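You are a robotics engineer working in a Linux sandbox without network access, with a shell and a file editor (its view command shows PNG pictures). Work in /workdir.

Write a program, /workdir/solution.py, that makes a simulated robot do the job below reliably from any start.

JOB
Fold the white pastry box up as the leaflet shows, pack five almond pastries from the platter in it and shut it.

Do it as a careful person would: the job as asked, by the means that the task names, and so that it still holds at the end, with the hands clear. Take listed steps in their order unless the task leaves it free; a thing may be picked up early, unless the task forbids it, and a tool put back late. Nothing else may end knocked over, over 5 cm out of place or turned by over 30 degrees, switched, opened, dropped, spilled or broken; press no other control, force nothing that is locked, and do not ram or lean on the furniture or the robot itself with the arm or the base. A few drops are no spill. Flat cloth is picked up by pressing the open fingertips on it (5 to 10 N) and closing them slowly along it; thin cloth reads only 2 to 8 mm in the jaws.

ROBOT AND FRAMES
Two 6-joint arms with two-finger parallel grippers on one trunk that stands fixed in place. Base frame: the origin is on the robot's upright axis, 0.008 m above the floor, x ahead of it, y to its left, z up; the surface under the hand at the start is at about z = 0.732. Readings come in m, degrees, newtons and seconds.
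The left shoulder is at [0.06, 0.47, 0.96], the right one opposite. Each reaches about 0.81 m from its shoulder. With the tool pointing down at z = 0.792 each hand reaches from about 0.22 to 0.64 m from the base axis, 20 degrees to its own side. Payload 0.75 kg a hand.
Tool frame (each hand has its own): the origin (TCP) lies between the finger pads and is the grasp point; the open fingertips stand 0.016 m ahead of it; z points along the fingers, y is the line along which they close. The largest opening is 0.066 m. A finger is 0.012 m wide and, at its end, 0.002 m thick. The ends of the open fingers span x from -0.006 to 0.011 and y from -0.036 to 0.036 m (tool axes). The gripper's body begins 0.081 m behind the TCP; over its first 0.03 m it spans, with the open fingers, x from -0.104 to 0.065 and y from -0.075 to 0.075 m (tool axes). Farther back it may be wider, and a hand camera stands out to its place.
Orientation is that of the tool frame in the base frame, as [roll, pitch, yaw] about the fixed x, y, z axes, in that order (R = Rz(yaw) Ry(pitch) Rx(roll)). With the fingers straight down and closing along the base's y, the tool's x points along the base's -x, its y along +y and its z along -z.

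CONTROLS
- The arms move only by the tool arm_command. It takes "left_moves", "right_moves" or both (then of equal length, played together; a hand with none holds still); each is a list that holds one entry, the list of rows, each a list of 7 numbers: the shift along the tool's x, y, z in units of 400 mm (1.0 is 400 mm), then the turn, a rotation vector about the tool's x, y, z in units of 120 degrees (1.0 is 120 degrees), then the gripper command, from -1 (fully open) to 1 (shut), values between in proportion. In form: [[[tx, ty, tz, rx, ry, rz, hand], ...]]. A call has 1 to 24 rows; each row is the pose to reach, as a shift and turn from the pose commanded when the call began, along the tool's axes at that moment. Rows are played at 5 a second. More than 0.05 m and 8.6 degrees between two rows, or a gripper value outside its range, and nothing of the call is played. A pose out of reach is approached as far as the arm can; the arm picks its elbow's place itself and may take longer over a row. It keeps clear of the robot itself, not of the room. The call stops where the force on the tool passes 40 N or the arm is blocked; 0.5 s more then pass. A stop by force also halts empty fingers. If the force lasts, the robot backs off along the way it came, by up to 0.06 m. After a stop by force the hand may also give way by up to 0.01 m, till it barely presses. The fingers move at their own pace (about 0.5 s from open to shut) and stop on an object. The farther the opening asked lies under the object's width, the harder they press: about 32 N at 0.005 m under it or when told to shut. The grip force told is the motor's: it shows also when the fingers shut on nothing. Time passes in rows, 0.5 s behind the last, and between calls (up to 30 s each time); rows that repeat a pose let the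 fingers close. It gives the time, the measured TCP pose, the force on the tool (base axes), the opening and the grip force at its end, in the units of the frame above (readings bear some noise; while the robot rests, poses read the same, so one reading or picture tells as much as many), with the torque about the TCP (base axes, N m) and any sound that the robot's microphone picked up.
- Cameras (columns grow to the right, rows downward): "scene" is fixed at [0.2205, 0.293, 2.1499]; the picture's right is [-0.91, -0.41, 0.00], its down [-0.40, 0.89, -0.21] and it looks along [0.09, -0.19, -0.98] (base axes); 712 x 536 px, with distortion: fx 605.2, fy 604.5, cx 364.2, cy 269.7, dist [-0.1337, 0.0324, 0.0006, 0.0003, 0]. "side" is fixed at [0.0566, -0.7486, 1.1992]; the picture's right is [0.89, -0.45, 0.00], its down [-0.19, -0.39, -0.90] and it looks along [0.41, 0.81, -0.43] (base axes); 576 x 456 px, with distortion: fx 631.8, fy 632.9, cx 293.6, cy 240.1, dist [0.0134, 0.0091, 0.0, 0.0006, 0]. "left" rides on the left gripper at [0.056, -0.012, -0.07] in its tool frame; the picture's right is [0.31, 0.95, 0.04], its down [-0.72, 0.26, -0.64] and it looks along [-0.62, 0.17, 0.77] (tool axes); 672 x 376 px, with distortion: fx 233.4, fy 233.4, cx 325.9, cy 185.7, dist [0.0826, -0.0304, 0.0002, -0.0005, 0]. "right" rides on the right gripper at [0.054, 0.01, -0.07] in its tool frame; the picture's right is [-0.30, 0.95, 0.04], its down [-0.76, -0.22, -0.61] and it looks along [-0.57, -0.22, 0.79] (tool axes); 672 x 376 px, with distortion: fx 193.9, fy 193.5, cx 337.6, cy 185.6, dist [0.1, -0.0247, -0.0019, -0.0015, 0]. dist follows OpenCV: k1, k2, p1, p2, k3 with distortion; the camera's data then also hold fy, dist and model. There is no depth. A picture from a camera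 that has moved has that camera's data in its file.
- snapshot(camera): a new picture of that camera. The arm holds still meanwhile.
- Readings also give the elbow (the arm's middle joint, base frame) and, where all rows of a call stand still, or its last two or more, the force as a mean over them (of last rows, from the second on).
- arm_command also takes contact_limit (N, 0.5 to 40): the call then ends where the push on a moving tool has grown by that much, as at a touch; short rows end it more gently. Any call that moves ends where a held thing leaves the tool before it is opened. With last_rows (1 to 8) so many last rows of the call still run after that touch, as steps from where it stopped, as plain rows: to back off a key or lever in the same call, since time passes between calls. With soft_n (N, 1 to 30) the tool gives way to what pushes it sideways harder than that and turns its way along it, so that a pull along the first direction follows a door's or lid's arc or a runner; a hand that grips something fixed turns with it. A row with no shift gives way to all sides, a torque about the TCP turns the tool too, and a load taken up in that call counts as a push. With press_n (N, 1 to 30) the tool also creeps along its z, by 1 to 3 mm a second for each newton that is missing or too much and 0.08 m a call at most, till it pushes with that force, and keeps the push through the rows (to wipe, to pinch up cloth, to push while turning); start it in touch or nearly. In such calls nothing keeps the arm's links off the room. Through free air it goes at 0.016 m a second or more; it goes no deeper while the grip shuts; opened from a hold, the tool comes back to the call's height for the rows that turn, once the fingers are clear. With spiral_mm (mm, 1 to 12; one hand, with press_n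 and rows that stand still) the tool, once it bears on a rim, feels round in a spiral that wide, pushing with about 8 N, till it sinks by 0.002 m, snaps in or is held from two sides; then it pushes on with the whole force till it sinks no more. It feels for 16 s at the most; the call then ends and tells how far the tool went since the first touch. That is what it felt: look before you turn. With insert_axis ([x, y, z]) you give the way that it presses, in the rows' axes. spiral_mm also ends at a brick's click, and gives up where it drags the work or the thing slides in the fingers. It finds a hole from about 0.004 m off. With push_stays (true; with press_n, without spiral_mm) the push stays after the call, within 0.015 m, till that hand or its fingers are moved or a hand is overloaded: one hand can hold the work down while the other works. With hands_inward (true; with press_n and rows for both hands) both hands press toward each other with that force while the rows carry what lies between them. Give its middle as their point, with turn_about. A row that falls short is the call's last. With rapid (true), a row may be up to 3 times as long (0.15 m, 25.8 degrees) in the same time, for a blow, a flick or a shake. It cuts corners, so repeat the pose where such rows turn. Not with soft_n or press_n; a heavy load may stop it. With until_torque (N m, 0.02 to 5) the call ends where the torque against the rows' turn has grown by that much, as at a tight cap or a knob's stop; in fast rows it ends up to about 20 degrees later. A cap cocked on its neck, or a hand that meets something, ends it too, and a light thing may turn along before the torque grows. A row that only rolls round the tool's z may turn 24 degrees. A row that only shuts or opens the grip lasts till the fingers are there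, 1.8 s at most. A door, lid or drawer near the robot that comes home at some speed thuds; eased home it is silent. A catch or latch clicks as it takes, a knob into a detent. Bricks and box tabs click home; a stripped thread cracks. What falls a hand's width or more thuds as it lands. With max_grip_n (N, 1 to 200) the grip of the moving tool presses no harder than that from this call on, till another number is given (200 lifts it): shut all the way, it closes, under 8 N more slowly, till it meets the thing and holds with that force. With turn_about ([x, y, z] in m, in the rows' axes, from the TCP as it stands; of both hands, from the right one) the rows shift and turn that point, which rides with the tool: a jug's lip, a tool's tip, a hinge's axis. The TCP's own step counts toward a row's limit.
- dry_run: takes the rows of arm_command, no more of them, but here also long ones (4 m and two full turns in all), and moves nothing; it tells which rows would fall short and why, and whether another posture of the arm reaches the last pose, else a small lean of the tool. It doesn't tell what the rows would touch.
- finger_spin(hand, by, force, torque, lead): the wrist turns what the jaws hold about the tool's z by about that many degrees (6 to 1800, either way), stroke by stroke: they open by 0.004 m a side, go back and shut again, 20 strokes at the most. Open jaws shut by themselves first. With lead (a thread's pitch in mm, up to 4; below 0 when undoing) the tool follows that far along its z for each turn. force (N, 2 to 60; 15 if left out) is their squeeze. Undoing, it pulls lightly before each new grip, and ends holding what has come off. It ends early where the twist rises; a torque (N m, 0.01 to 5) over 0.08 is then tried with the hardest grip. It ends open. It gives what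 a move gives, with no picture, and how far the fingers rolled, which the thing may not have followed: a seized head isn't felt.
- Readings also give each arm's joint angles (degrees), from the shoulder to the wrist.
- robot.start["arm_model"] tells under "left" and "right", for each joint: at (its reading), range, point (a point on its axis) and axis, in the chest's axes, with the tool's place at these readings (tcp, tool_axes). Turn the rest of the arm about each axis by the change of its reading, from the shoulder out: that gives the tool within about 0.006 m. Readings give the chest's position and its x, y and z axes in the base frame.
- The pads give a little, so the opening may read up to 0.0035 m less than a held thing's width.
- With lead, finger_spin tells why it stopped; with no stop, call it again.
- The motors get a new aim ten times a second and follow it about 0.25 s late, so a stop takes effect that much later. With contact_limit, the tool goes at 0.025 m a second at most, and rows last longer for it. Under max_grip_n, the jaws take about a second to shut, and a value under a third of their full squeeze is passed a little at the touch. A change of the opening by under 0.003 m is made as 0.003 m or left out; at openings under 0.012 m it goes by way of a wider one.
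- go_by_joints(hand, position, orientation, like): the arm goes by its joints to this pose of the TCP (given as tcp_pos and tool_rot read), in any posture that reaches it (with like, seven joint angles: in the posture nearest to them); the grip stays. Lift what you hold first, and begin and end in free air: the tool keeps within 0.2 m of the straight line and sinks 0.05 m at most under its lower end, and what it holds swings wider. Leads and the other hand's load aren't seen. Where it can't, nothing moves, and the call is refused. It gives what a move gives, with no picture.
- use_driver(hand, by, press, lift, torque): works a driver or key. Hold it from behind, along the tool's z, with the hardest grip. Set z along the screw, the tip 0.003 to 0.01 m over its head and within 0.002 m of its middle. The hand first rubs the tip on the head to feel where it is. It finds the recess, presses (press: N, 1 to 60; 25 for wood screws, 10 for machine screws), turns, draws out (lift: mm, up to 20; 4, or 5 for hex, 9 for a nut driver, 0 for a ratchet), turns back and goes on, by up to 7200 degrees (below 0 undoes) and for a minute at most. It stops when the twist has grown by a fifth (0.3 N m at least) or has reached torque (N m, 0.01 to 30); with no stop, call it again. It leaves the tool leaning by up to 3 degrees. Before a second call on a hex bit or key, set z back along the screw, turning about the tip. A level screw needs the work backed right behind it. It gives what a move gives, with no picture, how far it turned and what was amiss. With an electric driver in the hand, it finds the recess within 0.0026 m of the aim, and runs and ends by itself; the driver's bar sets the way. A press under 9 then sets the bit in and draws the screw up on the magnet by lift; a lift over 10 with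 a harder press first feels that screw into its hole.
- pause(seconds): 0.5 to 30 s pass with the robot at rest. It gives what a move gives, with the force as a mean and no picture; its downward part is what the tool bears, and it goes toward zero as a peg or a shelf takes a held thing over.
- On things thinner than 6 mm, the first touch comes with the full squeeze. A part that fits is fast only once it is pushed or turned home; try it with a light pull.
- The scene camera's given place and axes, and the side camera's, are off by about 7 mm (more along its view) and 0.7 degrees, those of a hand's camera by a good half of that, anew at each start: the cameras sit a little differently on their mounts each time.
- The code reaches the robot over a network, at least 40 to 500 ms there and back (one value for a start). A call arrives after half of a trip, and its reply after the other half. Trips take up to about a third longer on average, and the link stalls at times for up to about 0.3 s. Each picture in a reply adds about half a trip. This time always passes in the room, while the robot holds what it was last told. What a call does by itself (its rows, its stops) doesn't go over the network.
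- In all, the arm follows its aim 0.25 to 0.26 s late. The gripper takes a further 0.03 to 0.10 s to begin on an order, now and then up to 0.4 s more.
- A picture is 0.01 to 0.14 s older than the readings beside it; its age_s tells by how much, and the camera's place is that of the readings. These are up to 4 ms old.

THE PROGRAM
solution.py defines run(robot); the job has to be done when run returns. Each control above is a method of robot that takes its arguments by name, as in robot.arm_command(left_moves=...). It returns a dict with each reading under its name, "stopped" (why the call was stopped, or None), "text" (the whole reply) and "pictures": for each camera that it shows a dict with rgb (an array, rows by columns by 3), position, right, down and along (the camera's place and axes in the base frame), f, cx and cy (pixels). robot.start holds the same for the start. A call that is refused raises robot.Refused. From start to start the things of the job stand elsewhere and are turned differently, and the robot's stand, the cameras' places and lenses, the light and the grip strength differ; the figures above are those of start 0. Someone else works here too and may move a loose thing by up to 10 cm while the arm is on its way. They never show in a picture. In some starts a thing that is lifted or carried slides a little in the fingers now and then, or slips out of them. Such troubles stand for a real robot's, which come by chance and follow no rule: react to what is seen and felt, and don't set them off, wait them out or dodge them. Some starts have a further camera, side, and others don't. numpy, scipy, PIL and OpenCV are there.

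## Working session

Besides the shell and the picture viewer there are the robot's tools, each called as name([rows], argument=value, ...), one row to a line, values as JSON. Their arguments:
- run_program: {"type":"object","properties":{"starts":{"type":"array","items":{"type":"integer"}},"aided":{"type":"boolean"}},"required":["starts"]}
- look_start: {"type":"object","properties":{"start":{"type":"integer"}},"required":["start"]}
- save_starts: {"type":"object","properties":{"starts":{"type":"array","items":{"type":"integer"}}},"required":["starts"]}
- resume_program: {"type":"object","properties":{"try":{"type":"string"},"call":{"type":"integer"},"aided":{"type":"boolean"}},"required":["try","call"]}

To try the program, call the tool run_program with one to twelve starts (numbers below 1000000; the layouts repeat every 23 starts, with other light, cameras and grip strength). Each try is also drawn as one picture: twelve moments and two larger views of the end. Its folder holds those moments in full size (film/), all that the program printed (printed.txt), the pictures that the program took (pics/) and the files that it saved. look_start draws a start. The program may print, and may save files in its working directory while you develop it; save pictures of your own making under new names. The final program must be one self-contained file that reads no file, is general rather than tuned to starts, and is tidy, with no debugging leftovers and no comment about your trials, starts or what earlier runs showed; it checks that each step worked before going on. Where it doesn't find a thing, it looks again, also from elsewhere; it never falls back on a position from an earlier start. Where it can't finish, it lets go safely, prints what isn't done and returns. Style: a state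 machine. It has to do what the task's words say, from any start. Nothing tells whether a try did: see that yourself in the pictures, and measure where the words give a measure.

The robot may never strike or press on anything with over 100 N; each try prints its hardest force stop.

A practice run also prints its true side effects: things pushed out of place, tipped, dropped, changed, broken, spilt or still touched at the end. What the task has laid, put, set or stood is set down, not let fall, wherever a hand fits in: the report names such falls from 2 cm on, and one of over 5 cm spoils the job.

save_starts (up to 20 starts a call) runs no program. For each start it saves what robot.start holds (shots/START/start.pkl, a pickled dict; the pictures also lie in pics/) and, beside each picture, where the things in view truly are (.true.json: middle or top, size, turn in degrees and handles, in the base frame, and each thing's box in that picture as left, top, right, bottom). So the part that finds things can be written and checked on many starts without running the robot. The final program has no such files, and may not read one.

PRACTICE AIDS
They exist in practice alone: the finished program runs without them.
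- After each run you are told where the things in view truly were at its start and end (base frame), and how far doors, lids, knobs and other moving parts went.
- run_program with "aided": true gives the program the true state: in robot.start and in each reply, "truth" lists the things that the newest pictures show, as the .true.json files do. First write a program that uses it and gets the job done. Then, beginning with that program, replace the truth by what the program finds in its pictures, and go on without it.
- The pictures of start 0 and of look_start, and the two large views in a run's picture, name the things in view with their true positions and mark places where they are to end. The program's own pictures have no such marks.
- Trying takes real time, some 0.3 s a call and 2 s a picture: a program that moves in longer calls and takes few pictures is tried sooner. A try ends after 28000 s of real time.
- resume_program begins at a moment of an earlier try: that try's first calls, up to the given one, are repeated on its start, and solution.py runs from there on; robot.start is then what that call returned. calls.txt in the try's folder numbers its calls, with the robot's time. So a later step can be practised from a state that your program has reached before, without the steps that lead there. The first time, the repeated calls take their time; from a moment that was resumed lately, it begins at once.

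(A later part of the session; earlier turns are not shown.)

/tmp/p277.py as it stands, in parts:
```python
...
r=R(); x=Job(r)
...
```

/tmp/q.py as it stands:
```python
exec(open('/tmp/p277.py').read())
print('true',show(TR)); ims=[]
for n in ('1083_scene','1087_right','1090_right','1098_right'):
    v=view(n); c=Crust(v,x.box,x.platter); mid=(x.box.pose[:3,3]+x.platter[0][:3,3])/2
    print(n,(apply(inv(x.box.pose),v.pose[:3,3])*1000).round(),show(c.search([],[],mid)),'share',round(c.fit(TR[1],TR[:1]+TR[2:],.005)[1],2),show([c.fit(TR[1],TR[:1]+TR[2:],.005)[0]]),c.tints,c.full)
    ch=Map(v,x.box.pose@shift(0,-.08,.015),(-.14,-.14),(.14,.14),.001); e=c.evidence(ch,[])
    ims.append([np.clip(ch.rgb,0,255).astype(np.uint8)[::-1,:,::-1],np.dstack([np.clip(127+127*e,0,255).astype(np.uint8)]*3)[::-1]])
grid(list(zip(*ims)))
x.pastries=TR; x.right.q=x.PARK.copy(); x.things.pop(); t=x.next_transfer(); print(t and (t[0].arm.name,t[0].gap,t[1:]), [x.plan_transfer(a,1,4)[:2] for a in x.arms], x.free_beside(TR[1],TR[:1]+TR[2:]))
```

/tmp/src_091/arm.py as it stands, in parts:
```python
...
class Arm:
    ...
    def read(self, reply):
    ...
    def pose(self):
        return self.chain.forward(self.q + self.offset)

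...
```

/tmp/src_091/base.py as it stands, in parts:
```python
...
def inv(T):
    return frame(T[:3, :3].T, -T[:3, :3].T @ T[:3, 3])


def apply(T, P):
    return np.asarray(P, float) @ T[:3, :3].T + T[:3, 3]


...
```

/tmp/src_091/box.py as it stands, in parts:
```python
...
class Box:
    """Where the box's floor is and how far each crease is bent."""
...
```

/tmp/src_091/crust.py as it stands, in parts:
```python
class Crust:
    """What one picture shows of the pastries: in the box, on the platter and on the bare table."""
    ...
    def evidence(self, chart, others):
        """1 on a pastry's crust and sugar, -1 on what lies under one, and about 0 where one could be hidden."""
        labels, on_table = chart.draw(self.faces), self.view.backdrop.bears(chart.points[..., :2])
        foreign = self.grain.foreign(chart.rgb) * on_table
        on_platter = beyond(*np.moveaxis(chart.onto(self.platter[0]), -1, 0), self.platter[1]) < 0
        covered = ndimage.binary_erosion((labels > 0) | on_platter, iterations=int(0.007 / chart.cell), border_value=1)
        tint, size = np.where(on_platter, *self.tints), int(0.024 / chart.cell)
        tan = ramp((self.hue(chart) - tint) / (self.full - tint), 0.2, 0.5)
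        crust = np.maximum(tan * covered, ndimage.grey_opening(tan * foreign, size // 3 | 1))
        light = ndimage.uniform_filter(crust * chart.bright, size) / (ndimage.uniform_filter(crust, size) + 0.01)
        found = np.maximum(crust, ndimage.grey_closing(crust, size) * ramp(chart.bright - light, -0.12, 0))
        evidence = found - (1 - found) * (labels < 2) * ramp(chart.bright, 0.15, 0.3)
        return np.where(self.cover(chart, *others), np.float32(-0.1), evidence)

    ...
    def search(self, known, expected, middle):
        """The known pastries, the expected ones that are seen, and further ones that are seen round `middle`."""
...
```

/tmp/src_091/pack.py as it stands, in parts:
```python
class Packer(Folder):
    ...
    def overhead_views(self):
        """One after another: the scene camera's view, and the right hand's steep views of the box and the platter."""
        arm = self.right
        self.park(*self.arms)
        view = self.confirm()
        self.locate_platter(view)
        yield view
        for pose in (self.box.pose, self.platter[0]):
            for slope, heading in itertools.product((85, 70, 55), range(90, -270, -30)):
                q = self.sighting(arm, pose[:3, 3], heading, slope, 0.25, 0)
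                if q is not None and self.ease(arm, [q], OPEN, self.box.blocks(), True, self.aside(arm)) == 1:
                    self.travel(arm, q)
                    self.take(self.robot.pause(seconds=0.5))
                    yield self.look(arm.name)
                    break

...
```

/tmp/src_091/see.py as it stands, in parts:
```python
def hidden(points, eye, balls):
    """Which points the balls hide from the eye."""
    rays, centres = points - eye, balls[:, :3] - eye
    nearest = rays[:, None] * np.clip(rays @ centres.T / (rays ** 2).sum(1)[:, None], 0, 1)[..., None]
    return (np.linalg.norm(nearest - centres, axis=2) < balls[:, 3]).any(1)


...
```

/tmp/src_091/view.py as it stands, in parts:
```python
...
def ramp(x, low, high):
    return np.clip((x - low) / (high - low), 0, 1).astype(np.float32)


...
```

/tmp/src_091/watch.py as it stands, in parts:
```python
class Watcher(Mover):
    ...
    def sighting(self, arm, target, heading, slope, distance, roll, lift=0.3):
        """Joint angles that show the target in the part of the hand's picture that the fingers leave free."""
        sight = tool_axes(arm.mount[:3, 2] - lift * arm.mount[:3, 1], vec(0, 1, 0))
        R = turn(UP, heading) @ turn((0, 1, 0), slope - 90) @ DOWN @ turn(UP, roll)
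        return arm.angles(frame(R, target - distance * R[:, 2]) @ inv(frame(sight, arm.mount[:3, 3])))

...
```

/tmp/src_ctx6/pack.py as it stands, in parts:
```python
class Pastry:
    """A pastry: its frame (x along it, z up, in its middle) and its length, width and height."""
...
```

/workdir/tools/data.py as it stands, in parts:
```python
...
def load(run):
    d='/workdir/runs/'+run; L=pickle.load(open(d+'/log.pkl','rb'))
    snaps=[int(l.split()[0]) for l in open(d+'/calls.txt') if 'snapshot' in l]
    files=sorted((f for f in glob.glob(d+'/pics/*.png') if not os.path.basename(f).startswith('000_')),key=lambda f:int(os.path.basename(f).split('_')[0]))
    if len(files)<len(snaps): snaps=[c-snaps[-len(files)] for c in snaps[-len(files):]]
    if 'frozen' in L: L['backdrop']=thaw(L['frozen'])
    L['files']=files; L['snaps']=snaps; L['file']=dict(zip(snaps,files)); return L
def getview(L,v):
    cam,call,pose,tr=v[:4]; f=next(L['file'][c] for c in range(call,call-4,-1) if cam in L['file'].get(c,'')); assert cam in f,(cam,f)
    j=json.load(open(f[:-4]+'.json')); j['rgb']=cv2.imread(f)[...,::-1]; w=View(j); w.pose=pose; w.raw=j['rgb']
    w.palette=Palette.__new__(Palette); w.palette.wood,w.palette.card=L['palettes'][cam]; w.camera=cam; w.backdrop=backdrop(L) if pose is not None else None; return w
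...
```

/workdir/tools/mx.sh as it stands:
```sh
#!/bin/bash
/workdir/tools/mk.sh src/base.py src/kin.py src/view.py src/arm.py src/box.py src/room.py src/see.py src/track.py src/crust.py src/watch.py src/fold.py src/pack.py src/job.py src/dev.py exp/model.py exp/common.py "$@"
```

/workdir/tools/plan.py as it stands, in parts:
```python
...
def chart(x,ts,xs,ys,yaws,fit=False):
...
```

View /tmp/m.png

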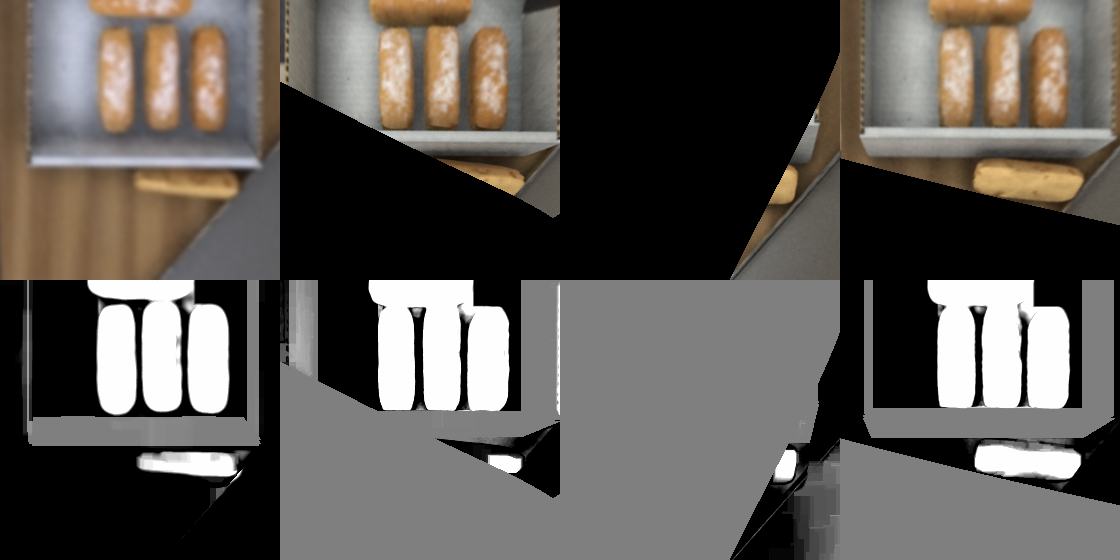

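```bash
cd /workdir && ls tools | tr '\n' ' '; python3 - <<'E'
p='src/crust.py'; s=open(p).read()
a="""        evidence = found - (1 - found) * (labels < 2) * ramp(chart.bright, 0.15, 0.3)
"""
b="""        bare = (labels < 2) * ramp(chart.bright, 0.15, 0.3) * (1 - 0.6 * tan)
        evidence = found - (1 - found) * bare
"""
assert a in s; s=s.replace(a,b)
a='''        """1 on a pastry's crust and sugar, -1 on what lies under one, and about 0 where one could be hidden."""
'''
b='''        """1 on a pastry's crust and sugar, -1 on what lies under one, and about 0 where one could be hidden.

        Tan wood counts less, since it looks like a pastry's shaded side.
        """
'''
assert a in s; s=s.replace(a,b); open(p,'w').write(s)
p='src/pack.py'; s=open(p).read()
a='''        """One after another: the scene camera's view, and the right hand's steep views of the box and the platter."""
'''
b='''        """The scene camera's view, then the right hand's steep ones of the box, the platter and round the box."""
'''
assert a in s; s=s.replace(a,b)
a='''        for pose in (self.box.pose, self.platter[0]):
            for slope, heading in itertools.product((85, 70, 55), range(90, -270, -30)):
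                q = self.sighting(arm, pose[:3, 3], heading, slope, 0.25, 0)
'''
b='''        round_box = self.random.normal([(0, -0.14, 0), (-0.13, -0.05, 0), (0.13, -0.05, 0)], (0.015, 0.015, 0))
        for target in (self.box.pose[:3, 3], self.platter[0][:3, 3], *apply(self.box.pose, round_box)):
            for slope, heading in itertools.product((85, 70, 55), range(90, -270, -30)):
                q = self.sighting(arm, target, heading, slope, 0.25, 0)
'''
assert a in s; s=s.replace(a,b); open(p,'w').write(s)
E
python3 /tmp/q.py | cut -c1-220
cat > tools/recrust.py <<'E'
"""re-run the pastry search / hover refit on logged views and compare with what was logged"""
exec(open('/workdir/tools/data.py').read())
from multiprocessing import Pool
def one(run):
    L=load(run); out=[]; prev=[]; n=0; worst=0
    for e in L['log']:
        if e['kind']=='pastries':
            box=Box(*e['fit']); found=[]; mid=(box.pose[:3,3]+e['platter'][0][:3,3])/2; old=[Pastry(p) for p in e['pastries']]
            for v in e['views']:
                try: w=getview(L,v)
                except Exception: continue
                c=Crust(w,box,e['platter']); f=c.search([],[],mid); n+=1
                for p in f:
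                    d=min([np.linalg.norm(p.pose[:2,3]-o.pose[:2,3]) for o in old],default=1)
                    if d>.016: out.append((e['call'],v[0],len(old),round(d*1000),(apply(inv(box.pose),p.pose[:3,3])[:2]*1000).round().tolist()))
    return run,n,out
runs=[os.path.basename(os.path.dirname(f)) for f in sorted(glob.glob('/workdir/runs/07[45]_*/log.pkl')+glob.glob('/workdir/runs/082_*/log.pkl'))]
with Pool(os.cpu_count()) as p:
    R=p.map(one,runs); print(sum(r[1] for r in R),'views'); [print(r[0],r[2]) for r in R if r[2]]
E
time OMP_NUM_THREADS=1 python3 tools/recrust.py
```

```text
allpl.py allv.pkl boxes.pkl brief.sh cal.py data.py ed.py ends.py ev.py evalcrust.py evalplatter.py evaltrack.py final.py fing.py fit0.py fri.py lib.py mk.sh mock.py mockall.sh mont.py mx.sh out.sh pics.py pk.sh pl.py plan.py pv.py recal.py rs.py show.py tops.py u.py whiles.sh true [[1.0, 60.0, 0], [46.0, -118.0, -6], [69.0, -21.0, 90], [22.0, -19.0, 90], [-24.0, -21.0, 90]]
1083_scene [-133.  305. 1044.] [[-24.0, -20.0, 91], [22.0, -18.0, 91], [1.0, 60.0, -1], [68.0, -19.0, 90]] share 0.37 [[47.0, -118.0, -7]] [np.float32(0.17494626), np.float32(0.047614336)] 1.6
1087_right [ -17. -141.  204.] [[-25.0, -18.0, 91], [21.0, -18.0, 90], [68.0, -29.0, 89]] share 0.06 [[46.0, -124.0, -13]] [np.float32(0.30558592), np.float32(0.03355521)] 1.6
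1090_right [  71. -259.  252.] [] share 0.11 [[48.0, -118.0, -7]] [np.float32(0.09544955), np.float32(0.0)] 0.9
1098_right [ -66. -206.  319.] [[-24.0, -15.0, 90], [21.0, -16.0, 90], [68.0, -21.0, 89], [45.0, -120.0, -6], [0.0, 53.0, -6]] share 0.69 [[46.0, -119.0, -4]] [np.float32(0.3297639), np.float32(0.037398413)] 1.6
('right', np.float64(0.044500000000000005), (1, 4)) [(np.float64(0.7537125849069186), 1.0), (np.float64(0.9202066274020445), 1.0)] [0.0409 0.0039]
575 views
082_start235 [(584, 'scene', 4, 63, [32.0, -403.0]), (584, 'right', 4, 62, [32.0, -402.0])]
real	3m6.716s
user	6m3.316s
sys	0m0.657s
```

```bash
cd /workdir && diff -r /tmp/src_091 src; ls tools exp; wc -l src/*.py
```

```text
diff -r /tmp/src_091/crust.py src/crust.py
20c20,23
<         """1 on a pastry's crust and sugar, -1 on what lies under one, and about 0 where one could be hidden."""
---
>         """1 on a pastry's crust and sugar, -1 on what lies under one, and about 0 where one could be hidden.
> 
>         Tan wood counts less, since it looks like a pastry's shaded side.
>         """
30c33,34
<         evidence = found - (1 - found) * (labels < 2) * ramp(chart.bright, 0.15, 0.3)
---
>         bare = (labels < 2) * ramp(chart.bright, 0.15, 0.3) * (1 - 0.6 * tan)
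>         evidence = found - (1 - found) * bare
diff -r /tmp/src_091/pack.py src/pack.py
21c21
<         """One after another: the scene camera's view, and the right hand's steep views of the box and the platter."""
---
>         """The scene camera's view, then the right hand's steep ones of the box, the platter and round the box."""
27c27,28
<         for pose in (self.box.pose, self.platter[0]):
---
>         round_box = self.random.normal([(0, -0.14, 0), (-0.13, -0.05, 0), (0.13, -0.05, 0)], (0.015, 0.015, 0))
>         for target in (self.box.pose[:3, 3], self.platter[0][:3, 3], *apply(self.box.pose, round_box)):
29c30
<                 q = self.sighting(arm, pose[:3, 3], heading, slope, 0.25, 0)
---
>                 q = self.sighting(arm, target, heading, slope, 0.25, 0)
exp:
all.py
calib.py
common.py
common2.py
common_old.py
dbg.py
dbg2.py
e1.py
e10.py
e11.py
e12.py
e2.py
e3.py
e4.py
e5.py
e6.py
e7.py
e8.py
e9.py
fallback.py
grip.py
model.py
old_front.txt
relock.py
s1.py
state.py
tolock.py
turn.py
wall.py

tools:
allpl.py
allv.pkl
boxes.pkl
brief.sh
cal.py
data.py
ed.py
ends.py
ev.py
evalcrust.py
evalplatter.py
evaltrack.py
final.py
fing.py
fit0.py
fri.py
lib.py
mk.sh
mock.py
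mockall.sh
mont.py
mx.sh
out.sh
pics.py
pk.sh
pl.py
plan.py
pv.py
recal.py
recrust.py
rs.py
show.py
tops.py
u.py
whiles.sh
   212 src/arm.py
   100 src/base.py
   171 src/box.py
    77 src/crust.py
    58 src/dev.py
   665 src/fold.py
   149 src/job.py
    74 src/kin.py
   203 src/pack.py
   299 src/room.py
   190 src/see.py
   150 src/track.py
   157 src/view.py
   249 src/watch.py
  2754 total
```

```bash
cd /workdir && cat src/pack.py; cat /tmp/p277.py; echo ------; cat /tmp/q.py
```

```text
class Packer(Folder):
    """Moves the pastries into the box."""

    def __init__(self, robot):
        super().__init__(robot)
        self.pastries, self.pulled = [], np.zeros(3)

    def slots(self):
        """Places in the box, in the order of packing: one along the back wall and four side by side before it."""
        return [Pastry(self.box.pose @ frame(turn(UP, yaw), (u, v, HALF + Pastry.HEIGHT / 2)))
                for u, v, yaw in [(0, 0.058, 0)] + [(u, -0.02, 90) for u in np.linspace(0.066, -0.066, PASTRIES - 1)]]

    def plan_packing(self):
        """Tasks that stand for setting the pastries down."""
        first, far, *_, near = self.slots()
        return [Task(self.right, [F], 0.045, 30) for F in (first.hold(18), far.hold(0), near.hold(0))]

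    def overhead_views(self):
        """The scene camera's view, then the right hand's steep ones of the box, the platter and round the box."""
        arm = self.right
        self.park(*self.arms)
        view = self.confirm()
        self.locate_platter(view)
        yield view
        round_box = self.random.normal([(0, -0.14, 0), (-0.13, -0.05, 0), (0.13, -0.05, 0)], (0.015, 0.015, 0))
        for target in (self.box.pose[:3, 3], self.platter[0][:3, 3], *apply(self.box.pose, round_box)):
            for slope, heading in itertools.product((85, 70, 55), range(90, -270, -30)):
                q = self.sighting(arm, target, heading, slope, 0.25, 0)
                if q is not None and self.ease(arm, [q], OPEN, self.box.blocks(), True, self.aside(arm)) == 1:
                    self.travel(arm, q)
                    self.take(self.robot.pause(seconds=0.5))
                    yield self.look(arm.name)
                    break

    def find_pastries(self):
        found, middle = [], (self.box.pose[:3, 3] + self.platter[0][:3, 3]) / 2
        for view in self.overhead_views():
            expected = [pastry for pastry in self.pastries if not any(pastry.lies_at(other) for other in found)]
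            found = Crust(view, self.box, self.platter).search(found, expected, middle)
            if len(found) == PASTRIES:
                break
        self.pastries = found

    def packed(self, pastry):
        """Whether the pastry lies in the box, clear of where the wings and the flap go."""
        u, v, _ = apply(inv(self.box.pose), pastry.skin()).T
        return np.abs(u).max() < 0.101 and v.min() > -0.081 and v.max() < 0.092

    def inside(self, pastry):
        return (np.abs(apply(inv(self.box.pose), pastry.pose[:3, 3])[:2]) < (0.11, 0.1)).all()

    def free_beside(self, pastry, others):
        """How far it is free on each side of the pastry, below 0 if its own place isn't.

        A wall counts as closer than it is, for its height.
        """
        def reach(clear):
            return np.cumprod(clear).sum() / 1000 - Pastry.WIDTH / 2

        free = []
        for side in (-1, 1):
            points = apply(pastry.pose, np.outer(side * np.arange(0, 0.14, 0.001), (0, 1, 0)))
            gaps = [reach(outside(other.pose, Pastry.HALF, points) > 0) for other in others]
            wall = reach(np.abs(outside(self.box.pose @ shift(0, 0.05, 0), (0.112, 0.137), points)) > 0.003)
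            free.append(min([max(0, wall) / 3, *gaps]))
        return vec(*free)

    @staticmethod
    def tilts(free):
        """The tilts of the closing line at which the lower finger's back keeps within the free room."""
        return [tilt for tilt in (0, 10, -10, 18, -18, 26, -26)
                if abs(tilt) <= 10 or 0.002 + 0.015 * np.tan(np.radians(abs(tilt) + 24)) < free[int(tilt < 0)]]

    def plan_transfer(self, arm, n, k):
        """The best task that takes pastry n to slot k: its worth, its ease and the task."""
        pastry, others, options = self.pastries[n], self.pastries[:n] + self.pastries[n + 1:], []
        free, level, best = self.free_beside(pastry, others), self.box.pose[2, 3] + 0.088, (-99.0, -99.0, None)
        by_rim = np.abs(outside(*self.platter, apply(pastry.pose, [(0, -0.024, 0), (0, 0.024, 0)]))) < 0.013
        room = np.clip(free / 2, 0.002, 0.008 - 0.004 * by_rim)
        for slot in (Pastry(self.slots()[k].pose @ frame(turn(UP, yaw))) for yaw in (0, 180)):
            there = self.free_beside(slot, others)
            options += [(abs(first) / 60 + abs(first - last) / 90, first, slot.rolled(last - first))
                        for first in self.tilts(free) for last in self.tilts(there)
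                        if abs(first - last) <= 30 and min(there) > -0.008]
        for cost, tilt, slot in sorted(options, key=lambda option: option[0]):
            if best[0] < 0.9 - cost:
                pick, place = (thing.hold(tilt, 0.005 * by_rim) for thing in (pastry, slot))
                over = [shift((level - F[2, 3]) * UP) @ F for F in (pick, place)]
                rise = room[int(tilt < 0)] * abs(sin(tilt)) + 0.002 * by_rim.any()
                beside = shift(rise * UP) @ pick @ shift(0, (room[1] - room[0]) / 2, 0)
                task = Task(arm, [beside, pick, *over, place], Pastry.WIDTH + room.sum(), 40, -0.05 * pick[:3, 2])
                worth, ease, _ = self.choose(task, least=0)
                best = max(best, (worth - cost, ease, task), key=lambda option: option[0])
        return best

    def next_transfer(self):
        """The task, the pastry and the slot that come next, or None.

        A slot beyond the right hand's reach is filled by the left, with a pastry that was laid in a later slot.
        """
        def place(pastry):
            slots = self.slots() if self.packed(pastry) else []
            return next((k for k, slot in enumerate(slots) if pastry.lies_at(slot)), PASTRIES)

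        def urgency(n):
            pastry = self.pastries[n]
            return self.inside(pastry), np.linalg.norm(pastry.pose[:3, 3] - self.right.chain.shoulder)

        places = [place(pastry) for pastry in self.pastries]
        for n in sorted(range(len(places)), key=urgency, reverse=True):
            for k in sorted(set(range(places[n])) - set(places)):
                _, ease, task = max((self.plan_transfer(arm, n, k) for arm in self.arms), key=lambda option: option[0])
                if ease > 0.2:
                    return task, n, k

    def pull_platter(self):
        """Draw the platter nearer, because what is left on it lies out of reach."""
        pose, half = self.platter
        laden = any(outside(pose, half, pastry.pose[:3, 3]) < 0 for pastry in self.pastries)
        if not laden or np.linalg.norm(self.pulled) > 0.1:
            raise Trouble("no further pastry is in sight and in reach")
        points = apply(pose, [(*half * xy, 0) for xy in itertools.product(np.linspace(-1, 1, 25), repeat=2)])
        for swing in (0, 20, -20, 40, -40):
            move = 0.04 * turn(UP, swing) @ unit((self.right.chain.shoulder - pose[:3, 3]) * (1, 1, 0))
            moved = points + move
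            if self.backdrop.bears(moved[:, :2]).mean() > 0.85 and clearance(specks(moved), self.box.blocks()) > 0.005:
                return self.move_platter(move)
        raise Trouble("there is no room to draw the platter nearer")

    def move_platter(self, move):
        """Pinch the platter's rim where that is nearest to the right shoulder, and slide it."""
        arm, (pose, half) = self.right, self.platter
        way = apply(inv(pose), arm.chain.shoulder)[:2] / half
        across = np.eye(3)[np.abs(way).argmax()]
        point = way / np.abs(way).max() * (half - np.where(across[:2], 0.002, 0.025))
        F = pose @ frame(tool_axes(-UP, across), (*point, -0.002))
        self.press(Task(arm, [F, shift(move) @ F], 0.036, 30), 3); self.note('rim', arm)
        self.play(Path(arm).to(gap=0, rows=5).to()); self.note('pinched', arm)
        self.check_grip(arm, "platter's rim", most=0.014)
        self.play(Path(arm).to(shift(move) @ F, step=0.005).to()); self.note('slid', arm)
        self.pulled = self.pulled + move
        self.withdraw(arm, 0.024)

    def push_off(self, side, point):
        """Slide a finger down inside a side wall, and push away the pastry that lies against it at this point."""
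        H = self.box.crease(side)
        along = np.clip(apply(inv(H), point)[0], -0.055, 0.055)
        frames = [straddle(H, tip, 0, 0.036, along) for tip in (
            (-0.008, 0.04), (-0.001, 0.036), (-0.001, 0.022), (-0.007, 0.016), (-0.018, 0.014), (-0.013, 0.018))]
        path = self.approach(Task(self.left, frames, 0.036, 30, 0.04, False))
        for F in frames:
            path.to(F, rows=4)
        self.play(path); self.note('pushed', self.left)
        self.withdraw(self.left)

    def pack_one(self):
        """Bring a hand over the next pastry, look at it from there, and move it."""
        for pastry in filter(self.inside, self.pastries):
            u = apply(inv(self.box.pose), pastry.skin())[:, 0]
            if np.abs(u).max() > 0.101:
                point = pastry.skin()[np.abs(u) > 0.098].mean(0)
                return self.push_off("far side" if u.mean() > 0 else "near side", point)
        transfer = self.next_transfer()
        if transfer is None:
            return self.pull_platter()
        task, n, k = transfer
        self.play(self.approach(task, alone=False))
        found, seen = Crust(self.look(task.arm.name), self.box, self.platter).refit(self.pastries)
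        self.pastries[n] = found[n]
        task = self.plan_transfer(task.arm, n, k)[2]
        if not seen[n] or task is None:
            raise Trouble("the pastry is not where it was")
        self.note(f'slot {k} {task.arm.name} gap {task.gap:.3f} tilt {np.degrees(np.arcsin([task.frames[2][2, 1], task.frames[-1][2, 1]])).round()}')
        self.move_pastry(task)
        self.pastries[n] = self.slots()[k]

    def move_pastry(self, task):
        """Take a pastry with a light grip, carry it low over the front wall and set it down."""
        arm, (_, beside, pick, high, over, place) = task.arm, task.frames
        self.play(self.approach(task, alone=False).to(beside @ shift(0, 0, -0.008), step=0.012).to(beside, rows=3).to()); self.note('at', arm)
        short = arm.tips[2, 3] - beside[2, 3]
        for rise in short * (short > 0.004) + vec(0.001, 0.003, 0.005):
            self.play(Path(arm).to(gap=0).to(shift(rise * UP) @ pick, rows=4).to(rows=4), max_grip_n=PASTRY_GRIP); self.note('grip', arm)
            if arm.gap < 0.0355:
                break
        self.check_grip(arm, "pastry", 0.018, 0.044)
        pick, high, over, place = (shift(rise * UP) @ F for F in (pick, high, over, place))
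        self.play(Path(arm).to(high, step=0.015).to(over, step=0.03).to(), carrying=True); self.note('carried', arm)
        try:
            self.confirm()
        except Trouble:
            self.set_down(arm, high, pick)
            raise
        self.set_down(arm, over, place)

    def set_down(self, arm, over, place):
        self.play(Path(arm).to(over, step=0.03), carrying=True)
        self.check_grip(arm, "pastry", 0.018, 0.044)
        self.play(Path(arm).to(shift(0.008 * UP) @ place, step=0.012).to(place, rows=3).to(), carrying=True); self.note('down', arm)
        self.play(Path(arm).to(gap=arm.gap + 0.007).to(rows=3), max_grip_n=FULL_GRIP)
        self.play(Path(arm).to(place @ shift(0, 0, -0.02), step=0.007).to(over, step=0.02))
exec(open('/workdir/tools/data.py').read())
exec(open('/workdir/exp/model.py').read())
L=load('092_start277'); D='/workdir/runs/091_start277/pics/'
def pic(n):
    j=json.load(open(D+n+'.json')); j['rgb']=cv2.imread(D+n+'.png')[...,::-1].copy(); return j
class R:
    Refused=Exception
    start=start(1)|dict(pictures={c:pic('000_'+c) for c in ('scene','left','right')})
    def snapshot(s,camera): return dict(pictures={camera:pic(s.n)})
r=R(); x=Job(r)
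for k in ('origin','table','things','leaflet','platter','scene_mount'): setattr(x,k,L[k])
x.windows={h:cv2.resize(w.astype(np.float32),(672,376)) for h,w in L['windows'].items()}
for a,c in zip(x.arms,L['arms']): a.offset,a.mount,a.told_mount=c; a.q=x.PARK.copy(); a.assume(a.q)
for k,c in L['palettes'].items(): x.palettes[k]=Palette.__new__(Palette); x.palettes[k].wood,x.palettes[k].card=c
x.backdrop=L['backdrop']; x.backdrop.things=x.things; J=inv(L['bias'])
T=J@frame(turn(UP,7),(.369,.087,.751)); T[2,3]=L['origin'][2,3]
x.box=Box(T,{n:90 for n in PANELS if n!='floor'}|dict(back=41,lid=8,flap=55))
def view(n): r.n=n; x.right.q=vec(50,20,90,0,70,0); return x.look(n.split('_')[1])
TR=[Pastry(J@frame(turn(UP,a),(u,v,.765))) for u,v,a in ((.363,.147,7),(.429,-.025,1),(.44,.075,97),(.393,.071,97),(.348,.063,97))]
def show(ps): return [(apply(inv(x.box.pose),p.pose[:3,3])[:2]*1000).round().tolist()+[round(yaw_of(inv(x.box.pose)@p.pose))] for p in ps]
------
exec(open('/tmp/p277.py').read())
print('true',show(TR)); ims=[]
for n in ('1083_scene','1087_right','1090_right','1098_right'):
    v=view(n); c=Crust(v,x.box,x.platter); mid=(x.box.pose[:3,3]+x.platter[0][:3,3])/2
    print(n,(apply(inv(x.box.pose),v.pose[:3,3])*1000).round(),show(c.search([],[],mid)),'share',round(c.fit(TR[1],TR[:1]+TR[2:],.005)[1],2),show([c.fit(TR[1],TR[:1]+TR[2:],.005)[0]]),c.tints,c.full)
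    ch=Map(v,x.box.pose@shift(0,-.08,.015),(-.14,-.14),(.14,.14),.001); e=c.evidence(ch,[])
    ims.append([np.clip(ch.rgb,0,255).astype(np.uint8)[::-1,:,::-1],np.dstack([np.clip(127+127*e,0,255).astype(np.uint8)]*3)[::-1]])
grid(list(zip(*ims)))
x.pastries=TR; x.right.q=x.PARK.copy(); x.things.pop(); t=x.next_transfer(); print(t and (t[0].arm.name,t[0].gap,t[1:]), [x.plan_transfer(a,1,4)[:2] for a in x.arms], x.free_beside(TR[1],TR[:1]+TR[2:]))
```

```bash
cd /workdir && cat tools/mx.sh tools/mk.sh; cat tools/final.py; cat src/job.py; cat src/crust.py
```

```text
#!/bin/bash
/workdir/tools/mk.sh src/base.py src/kin.py src/view.py src/arm.py src/box.py src/room.py src/see.py src/track.py src/crust.py src/watch.py src/fold.py src/pack.py src/job.py src/dev.py exp/model.py exp/common.py "$@"
#!/bin/bash
cd /workdir; cat "$@" > solution.py; python3 -m py_compile solution.py && date
import re, ast, sys
parts = [open(f'/workdir/src/{n}.py').read().strip('\n') for n in 'base kin view arm box room see track crust watch fold pack job'.split()]
out = []
for line in '\n\n\n'.join(parts).split('\n'):
    if re.match(r"\s*(self\.note\(|P\(|self\.peek\(|self\.misfit =)", line): continue
    out.append(re.sub(r"; self\.note\(.*$", "", line))
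s = re.sub(r'\n{4,}', '\n\n\n', '\n'.join(out)) + '\n'
ast.parse(s); assert 'note(' not in s and 'peek' not in s
open(sys.argv[1] if len(sys.argv) > 1 else '/workdir/solution.py', 'w').write(s)


class State(enum.Enum):
    """The steps of the job, each with the number of turns that it may take."""

    SURVEY = ("finding the flat box", 4)
    SIDES = ("folding the sides up", 45)
    EARS = ("folding the ears in", 24)
    FRONT = ("raising the front wall", 10)
    CREASE = ("bending the inner wall", 10)
    LOCK = ("locking the inner wall", 24)
    WINGS = ("folding the wings and the flap", 20)
    LID = ("raising the lid", 16)
    PACK = ("packing the pastries", 24)
    SHUT = ("shutting the box", 14)
    DONE = ("", 1)


class Job(Packer):
    """The state machine. In each turn, a state does the next thing that the box is seen to lack, or hands on."""

    def __init__(self, robot):
        super().__init__(robot)
        self.state, self.turns, self.presses = State.SURVEY, collections.Counter(), 0

    def run(self):
        try:
            while self.state is not State.DONE and self.turns[self.state] < self.state.value[1] and self.turn():
                self.turns[self.state] += 1
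        finally:
            self.let_go(self.right, self.left)
            self.attempt(self.park, *self.arms)
            if self.state is not State.DONE:
                print("Not done:", ", ".join(state.value[0] for state in list(State)[list(State).index(self.state):-1]))

    def turn(self):
        """One turn of the present state, and a look at what came of it; tells whether the job can go on."""
        drags = self.drags
        following = self.attempt(getattr(self, "on_" + self.state.name.lower() + "_state"))
        self.drags *= self.drags > drags
        self.state = following or self.state
        if following or self.state is State.SURVEY:
            return True
        return any(self.attempt(look) for look in (self.watch, self.search, self.search))

    def attempt(self, action, *arguments):
        """The result of the action, or None if the box had to be moved first, or a move or a fit went wrong."""
        try:
            return action(*arguments)
        except Cramped as cramped:
            self.attempt(self.drag, *cramped.args)
        except (Trouble, self.robot.Refused, ValueError, IndexError, cv2.error) as trouble:
            print(f"While {self.state.value[0]}: {trouble}")
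            self.let_go(self.right, self.left)

    def on_survey_state(self):
        self.calibrate()
        return State.SIDES

    def on_sides_state(self):
        def stands(wall):
            return self.strokes[wall] and angles[wall] >= (80 if self.strokes[wall] < 2 else 74)

        angles = self.box.angles
        sides = [side for side in ("near", "far") if not stands(side + " side")]
        if self.box.reversed and len(sides) < 2:
            return self.turn_round(max(self.box.standing_sides, key=angles.get))
        for side in sorted(sides, key=lambda side: angles[side + " side"] + angles[side + " back ear"] < 10):
            wall, ear = side + " side", side + " back ear"
            try:
                if angles[wall] > 60:
                    return self.press_over(wall)
                if angles[wall] > 12:
                    return self.turn_up(wall, 139, 0 if angles[wall] < 45 else -12)
                return self.raise_by_ear(side) if angles[ear] > 10 else self.lift_ear(ear)
            except Stuck:
                continue
        if min(angles["near side"], angles["far side"]) < 74:
            raise Stuck("there is no room for the hand")
        return State.EARS

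    def on_ears_state(self):
        for name in ("far back ear", "near back ear", "near front ear", "far front ear"):
            if self.box.angles[name] < 74:
                return self.twist_ear(name)
        return State.FRONT

    def on_front_state(self):
        return self.raise_front() if self.box.angles["front"] < 30 else State.CREASE

    def on_crease_state(self):
        return self.crease_front() if self.box.angles["rim"] + self.box.angles["inner"] < 42 else State.LOCK

    def on_lock_state(self):
        if not self.box.locked:
            self.heard, self.presses = "", 0
            return self.lock_front()
        if "click" not in self.heard and self.strokes["inner"] < 2:
            return self.squeeze_front()
        if self.presses >= (1 if self.heard.count("click") >= 2 else 3):
            return State.WINGS
        self.seat_front()
        self.presses += 1

    def on_wings_state(self):
        angles = self.box.angles
        folds = (("far wing", 45, 140, 3), ("near wing", 45, 140, 3), ("flap", 40, 98, 1))
        strokes = [(name, goal, hold) for name, least, goal, hold in folds if angles[name] < least]
        if strokes:
            return self.fold_lid(strokes)
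        for name in ("near wing", "far wing"):
            if self.strokes[name] < (3 if angles[name] < 87 else 1):
                return self.press_over(name)
        return State.LID

    def on_lid_state(self):
        if self.box.angles["back"] > 34:
            return State.PACK
        if self.box.angles["back"] > 12:
            return self.stand_lid()
        raising, shutting = self.plan_raising(), self.plan_shutting()
        for tasks in ([*self.plan_packing(), *raising, *shutting], [*raising, *shutting], raising):
            try:
                self.make_room(*tasks)
            except Stuck:
                continue
            return self.lift_lid()
        raise Stuck("there is no room for the hands")

    def on_pack_state(self):
        self.find_pastries()
        full = sum(map(self.packed, self.pastries)) == PASTRIES
        if full and not self.pulled.any():
            return State.SHUT
        if not full:
            with contextlib.suppress(Stuck):
                self.make_room(*self.plan_packing())
        platter = self.things.pop()
        try:
            self.move_platter(-self.pulled) if full else self.pack_one()
        finally:
            self.things.append(platter)

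    def on_shut_state(self):
        return self.shut_lid() if self.box.angles["back"] + self.box.angles["lid"] < 172 else State.DONE


def run(robot):
    Job(robot).run()


class Crust:
    """What one picture shows of the pastries: in the box, on the platter and on the bare table."""

    def __init__(self, view, box, platter):
        self.view, self.platter, self.grain = view, platter, Grain(view, box.pose[2, 3])
        self.faces, self.level = box.drawing(view.pose[:3, 3]), box.pose[2, 3] + 0.002 + Pastry.HEIGHT / 2
        charts = [Map(view, pose, 0.012 - half, half - 0.012, 0.003)
                  for pose, half in (platter, (box.pose, vec(0.1, 0.08)))]
        hues = [np.r_[0, self.hue(chart)[chart.bright > 0.22]] for chart in charts]
        self.tints = [np.clip(np.percentile(hue, 25), -0.5, 0.6) for hue in hues]
        self.full = np.clip(max(np.percentile(hue, 97) for hue in hues), 0.9, 1.6)

    @staticmethod
    def hue(chart):
        return chart.tan / np.clip(chart.bright, 0.55, 1)

    def evidence(self, chart, others):
        """1 on a pastry's crust and sugar, -1 on what lies under one, and about 0 where one could be hidden.

        Tan wood counts less, since it looks like a pastry's shaded side.
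        """
        labels, on_table = chart.draw(self.faces), self.view.backdrop.bears(chart.points[..., :2])
        foreign = self.grain.foreign(chart.rgb) * on_table
        on_platter = beyond(*np.moveaxis(chart.onto(self.platter[0]), -1, 0), self.platter[1]) < 0
        covered = ndimage.binary_erosion((labels > 0) | on_platter, iterations=int(0.007 / chart.cell), border_value=1)
        tint, size = np.where(on_platter, *self.tints), int(0.024 / chart.cell)
        tan = ramp((self.hue(chart) - tint) / (self.full - tint), 0.2, 0.5)
        crust = np.maximum(tan * covered, ndimage.grey_opening(tan * foreign, size // 3 | 1))
        light = ndimage.uniform_filter(crust * chart.bright, size) / (ndimage.uniform_filter(crust, size) + 0.01)
        found = np.maximum(crust, ndimage.grey_closing(crust, size) * ramp(chart.bright - light, -0.12, 0))
        bare = (labels < 2) * ramp(chart.bright, 0.15, 0.3) * (1 - 0.6 * tan)
        evidence = found - (1 - found) * bare
        return np.where(self.cover(chart, *others), np.float32(-0.1), evidence)

    def cover(self, chart, *pastries):
        image = np.zeros(chart.tan.shape, np.float32)
        for pastry in pastries:
            corners = np.round(16 * chart.cells(pastry.skin())).astype(np.int32)
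            cv2.fillConvexPoly(image, cv2.convexHull(corners), 1, shift=4)
        return image

    def fit(self, pastry, others, reach):
        """The pastry moved by up to `reach` to where it is seen, and how fully it is seen there."""
        pose = frame(tool_axes(UP, pastry.pose[:3, 1]), (*pastry.pose[:2, 3], self.level))
        chart = Map(self.view, pose, (-0.085, -0.055), (0.085, 0.055), 0.001)
        evidence, options = self.evidence(chart, others), []
        for yaw in range(-9, 10):
            turned = pose @ frame(turn(UP, yaw))
            stencil = cv2.blur(self.cover(chart, Pastry(turned)), (13, 5))
            score, move = chart.match(evidence, stencil, reach)
            options.append((Pastry(move @ turned), (score - abs(yaw)) / stencil.sum()))
        return max(options, key=lambda option: option[1])

    def refit(self, pastries, others=()):
        """These pastries, each where it is seen if it is, and whether it is."""
        pastries, seen = list(pastries), [False] * len(pastries)
        for reach, k in itertools.product((0.01, 0.005), range(len(pastries))):
            pastry, share = self.fit(pastries[k], [*others, *pastries[:k], *pastries[k + 1:]], reach)
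            seen[k] = share > 0.45
            pastries[k] = pastry if seen[k] else pastries[k]
        return pastries, seen

    def search(self, known, expected, middle):
        """The known pastries, the expected ones that are seen, and further ones that are seen round `middle`."""
        pastries, doubtful = known + list(itertools.compress(*self.refit(expected, known))), []
        chart = Map(self.view, shift(*middle[:2], self.level), (-0.27, -0.33), (0.27, 0.33), 0.0025)
        steep = np.linalg.norm(chart.points - self.view.pose[:3, 3], axis=-1) < 1.35 * chart.eye[2]
        while len(pastries) < PASTRIES and len(doubtful) < 3:
            evidence = steep * self.evidence(chart, pastries + doubtful)
            score, pose = chart.find(evidence, contrast(Pastry.HALF, 0.008, 1, 0.007, 0.5), 0.07, range(0, 180, 5))
            if score < 0.75:
                break
            pastry, share = self.fit(Pastry(pose), pastries, 0.004)
            (pastries if share > 0.6 else doubtful).append(pastry)
        return pastries[:PASTRIES]
```

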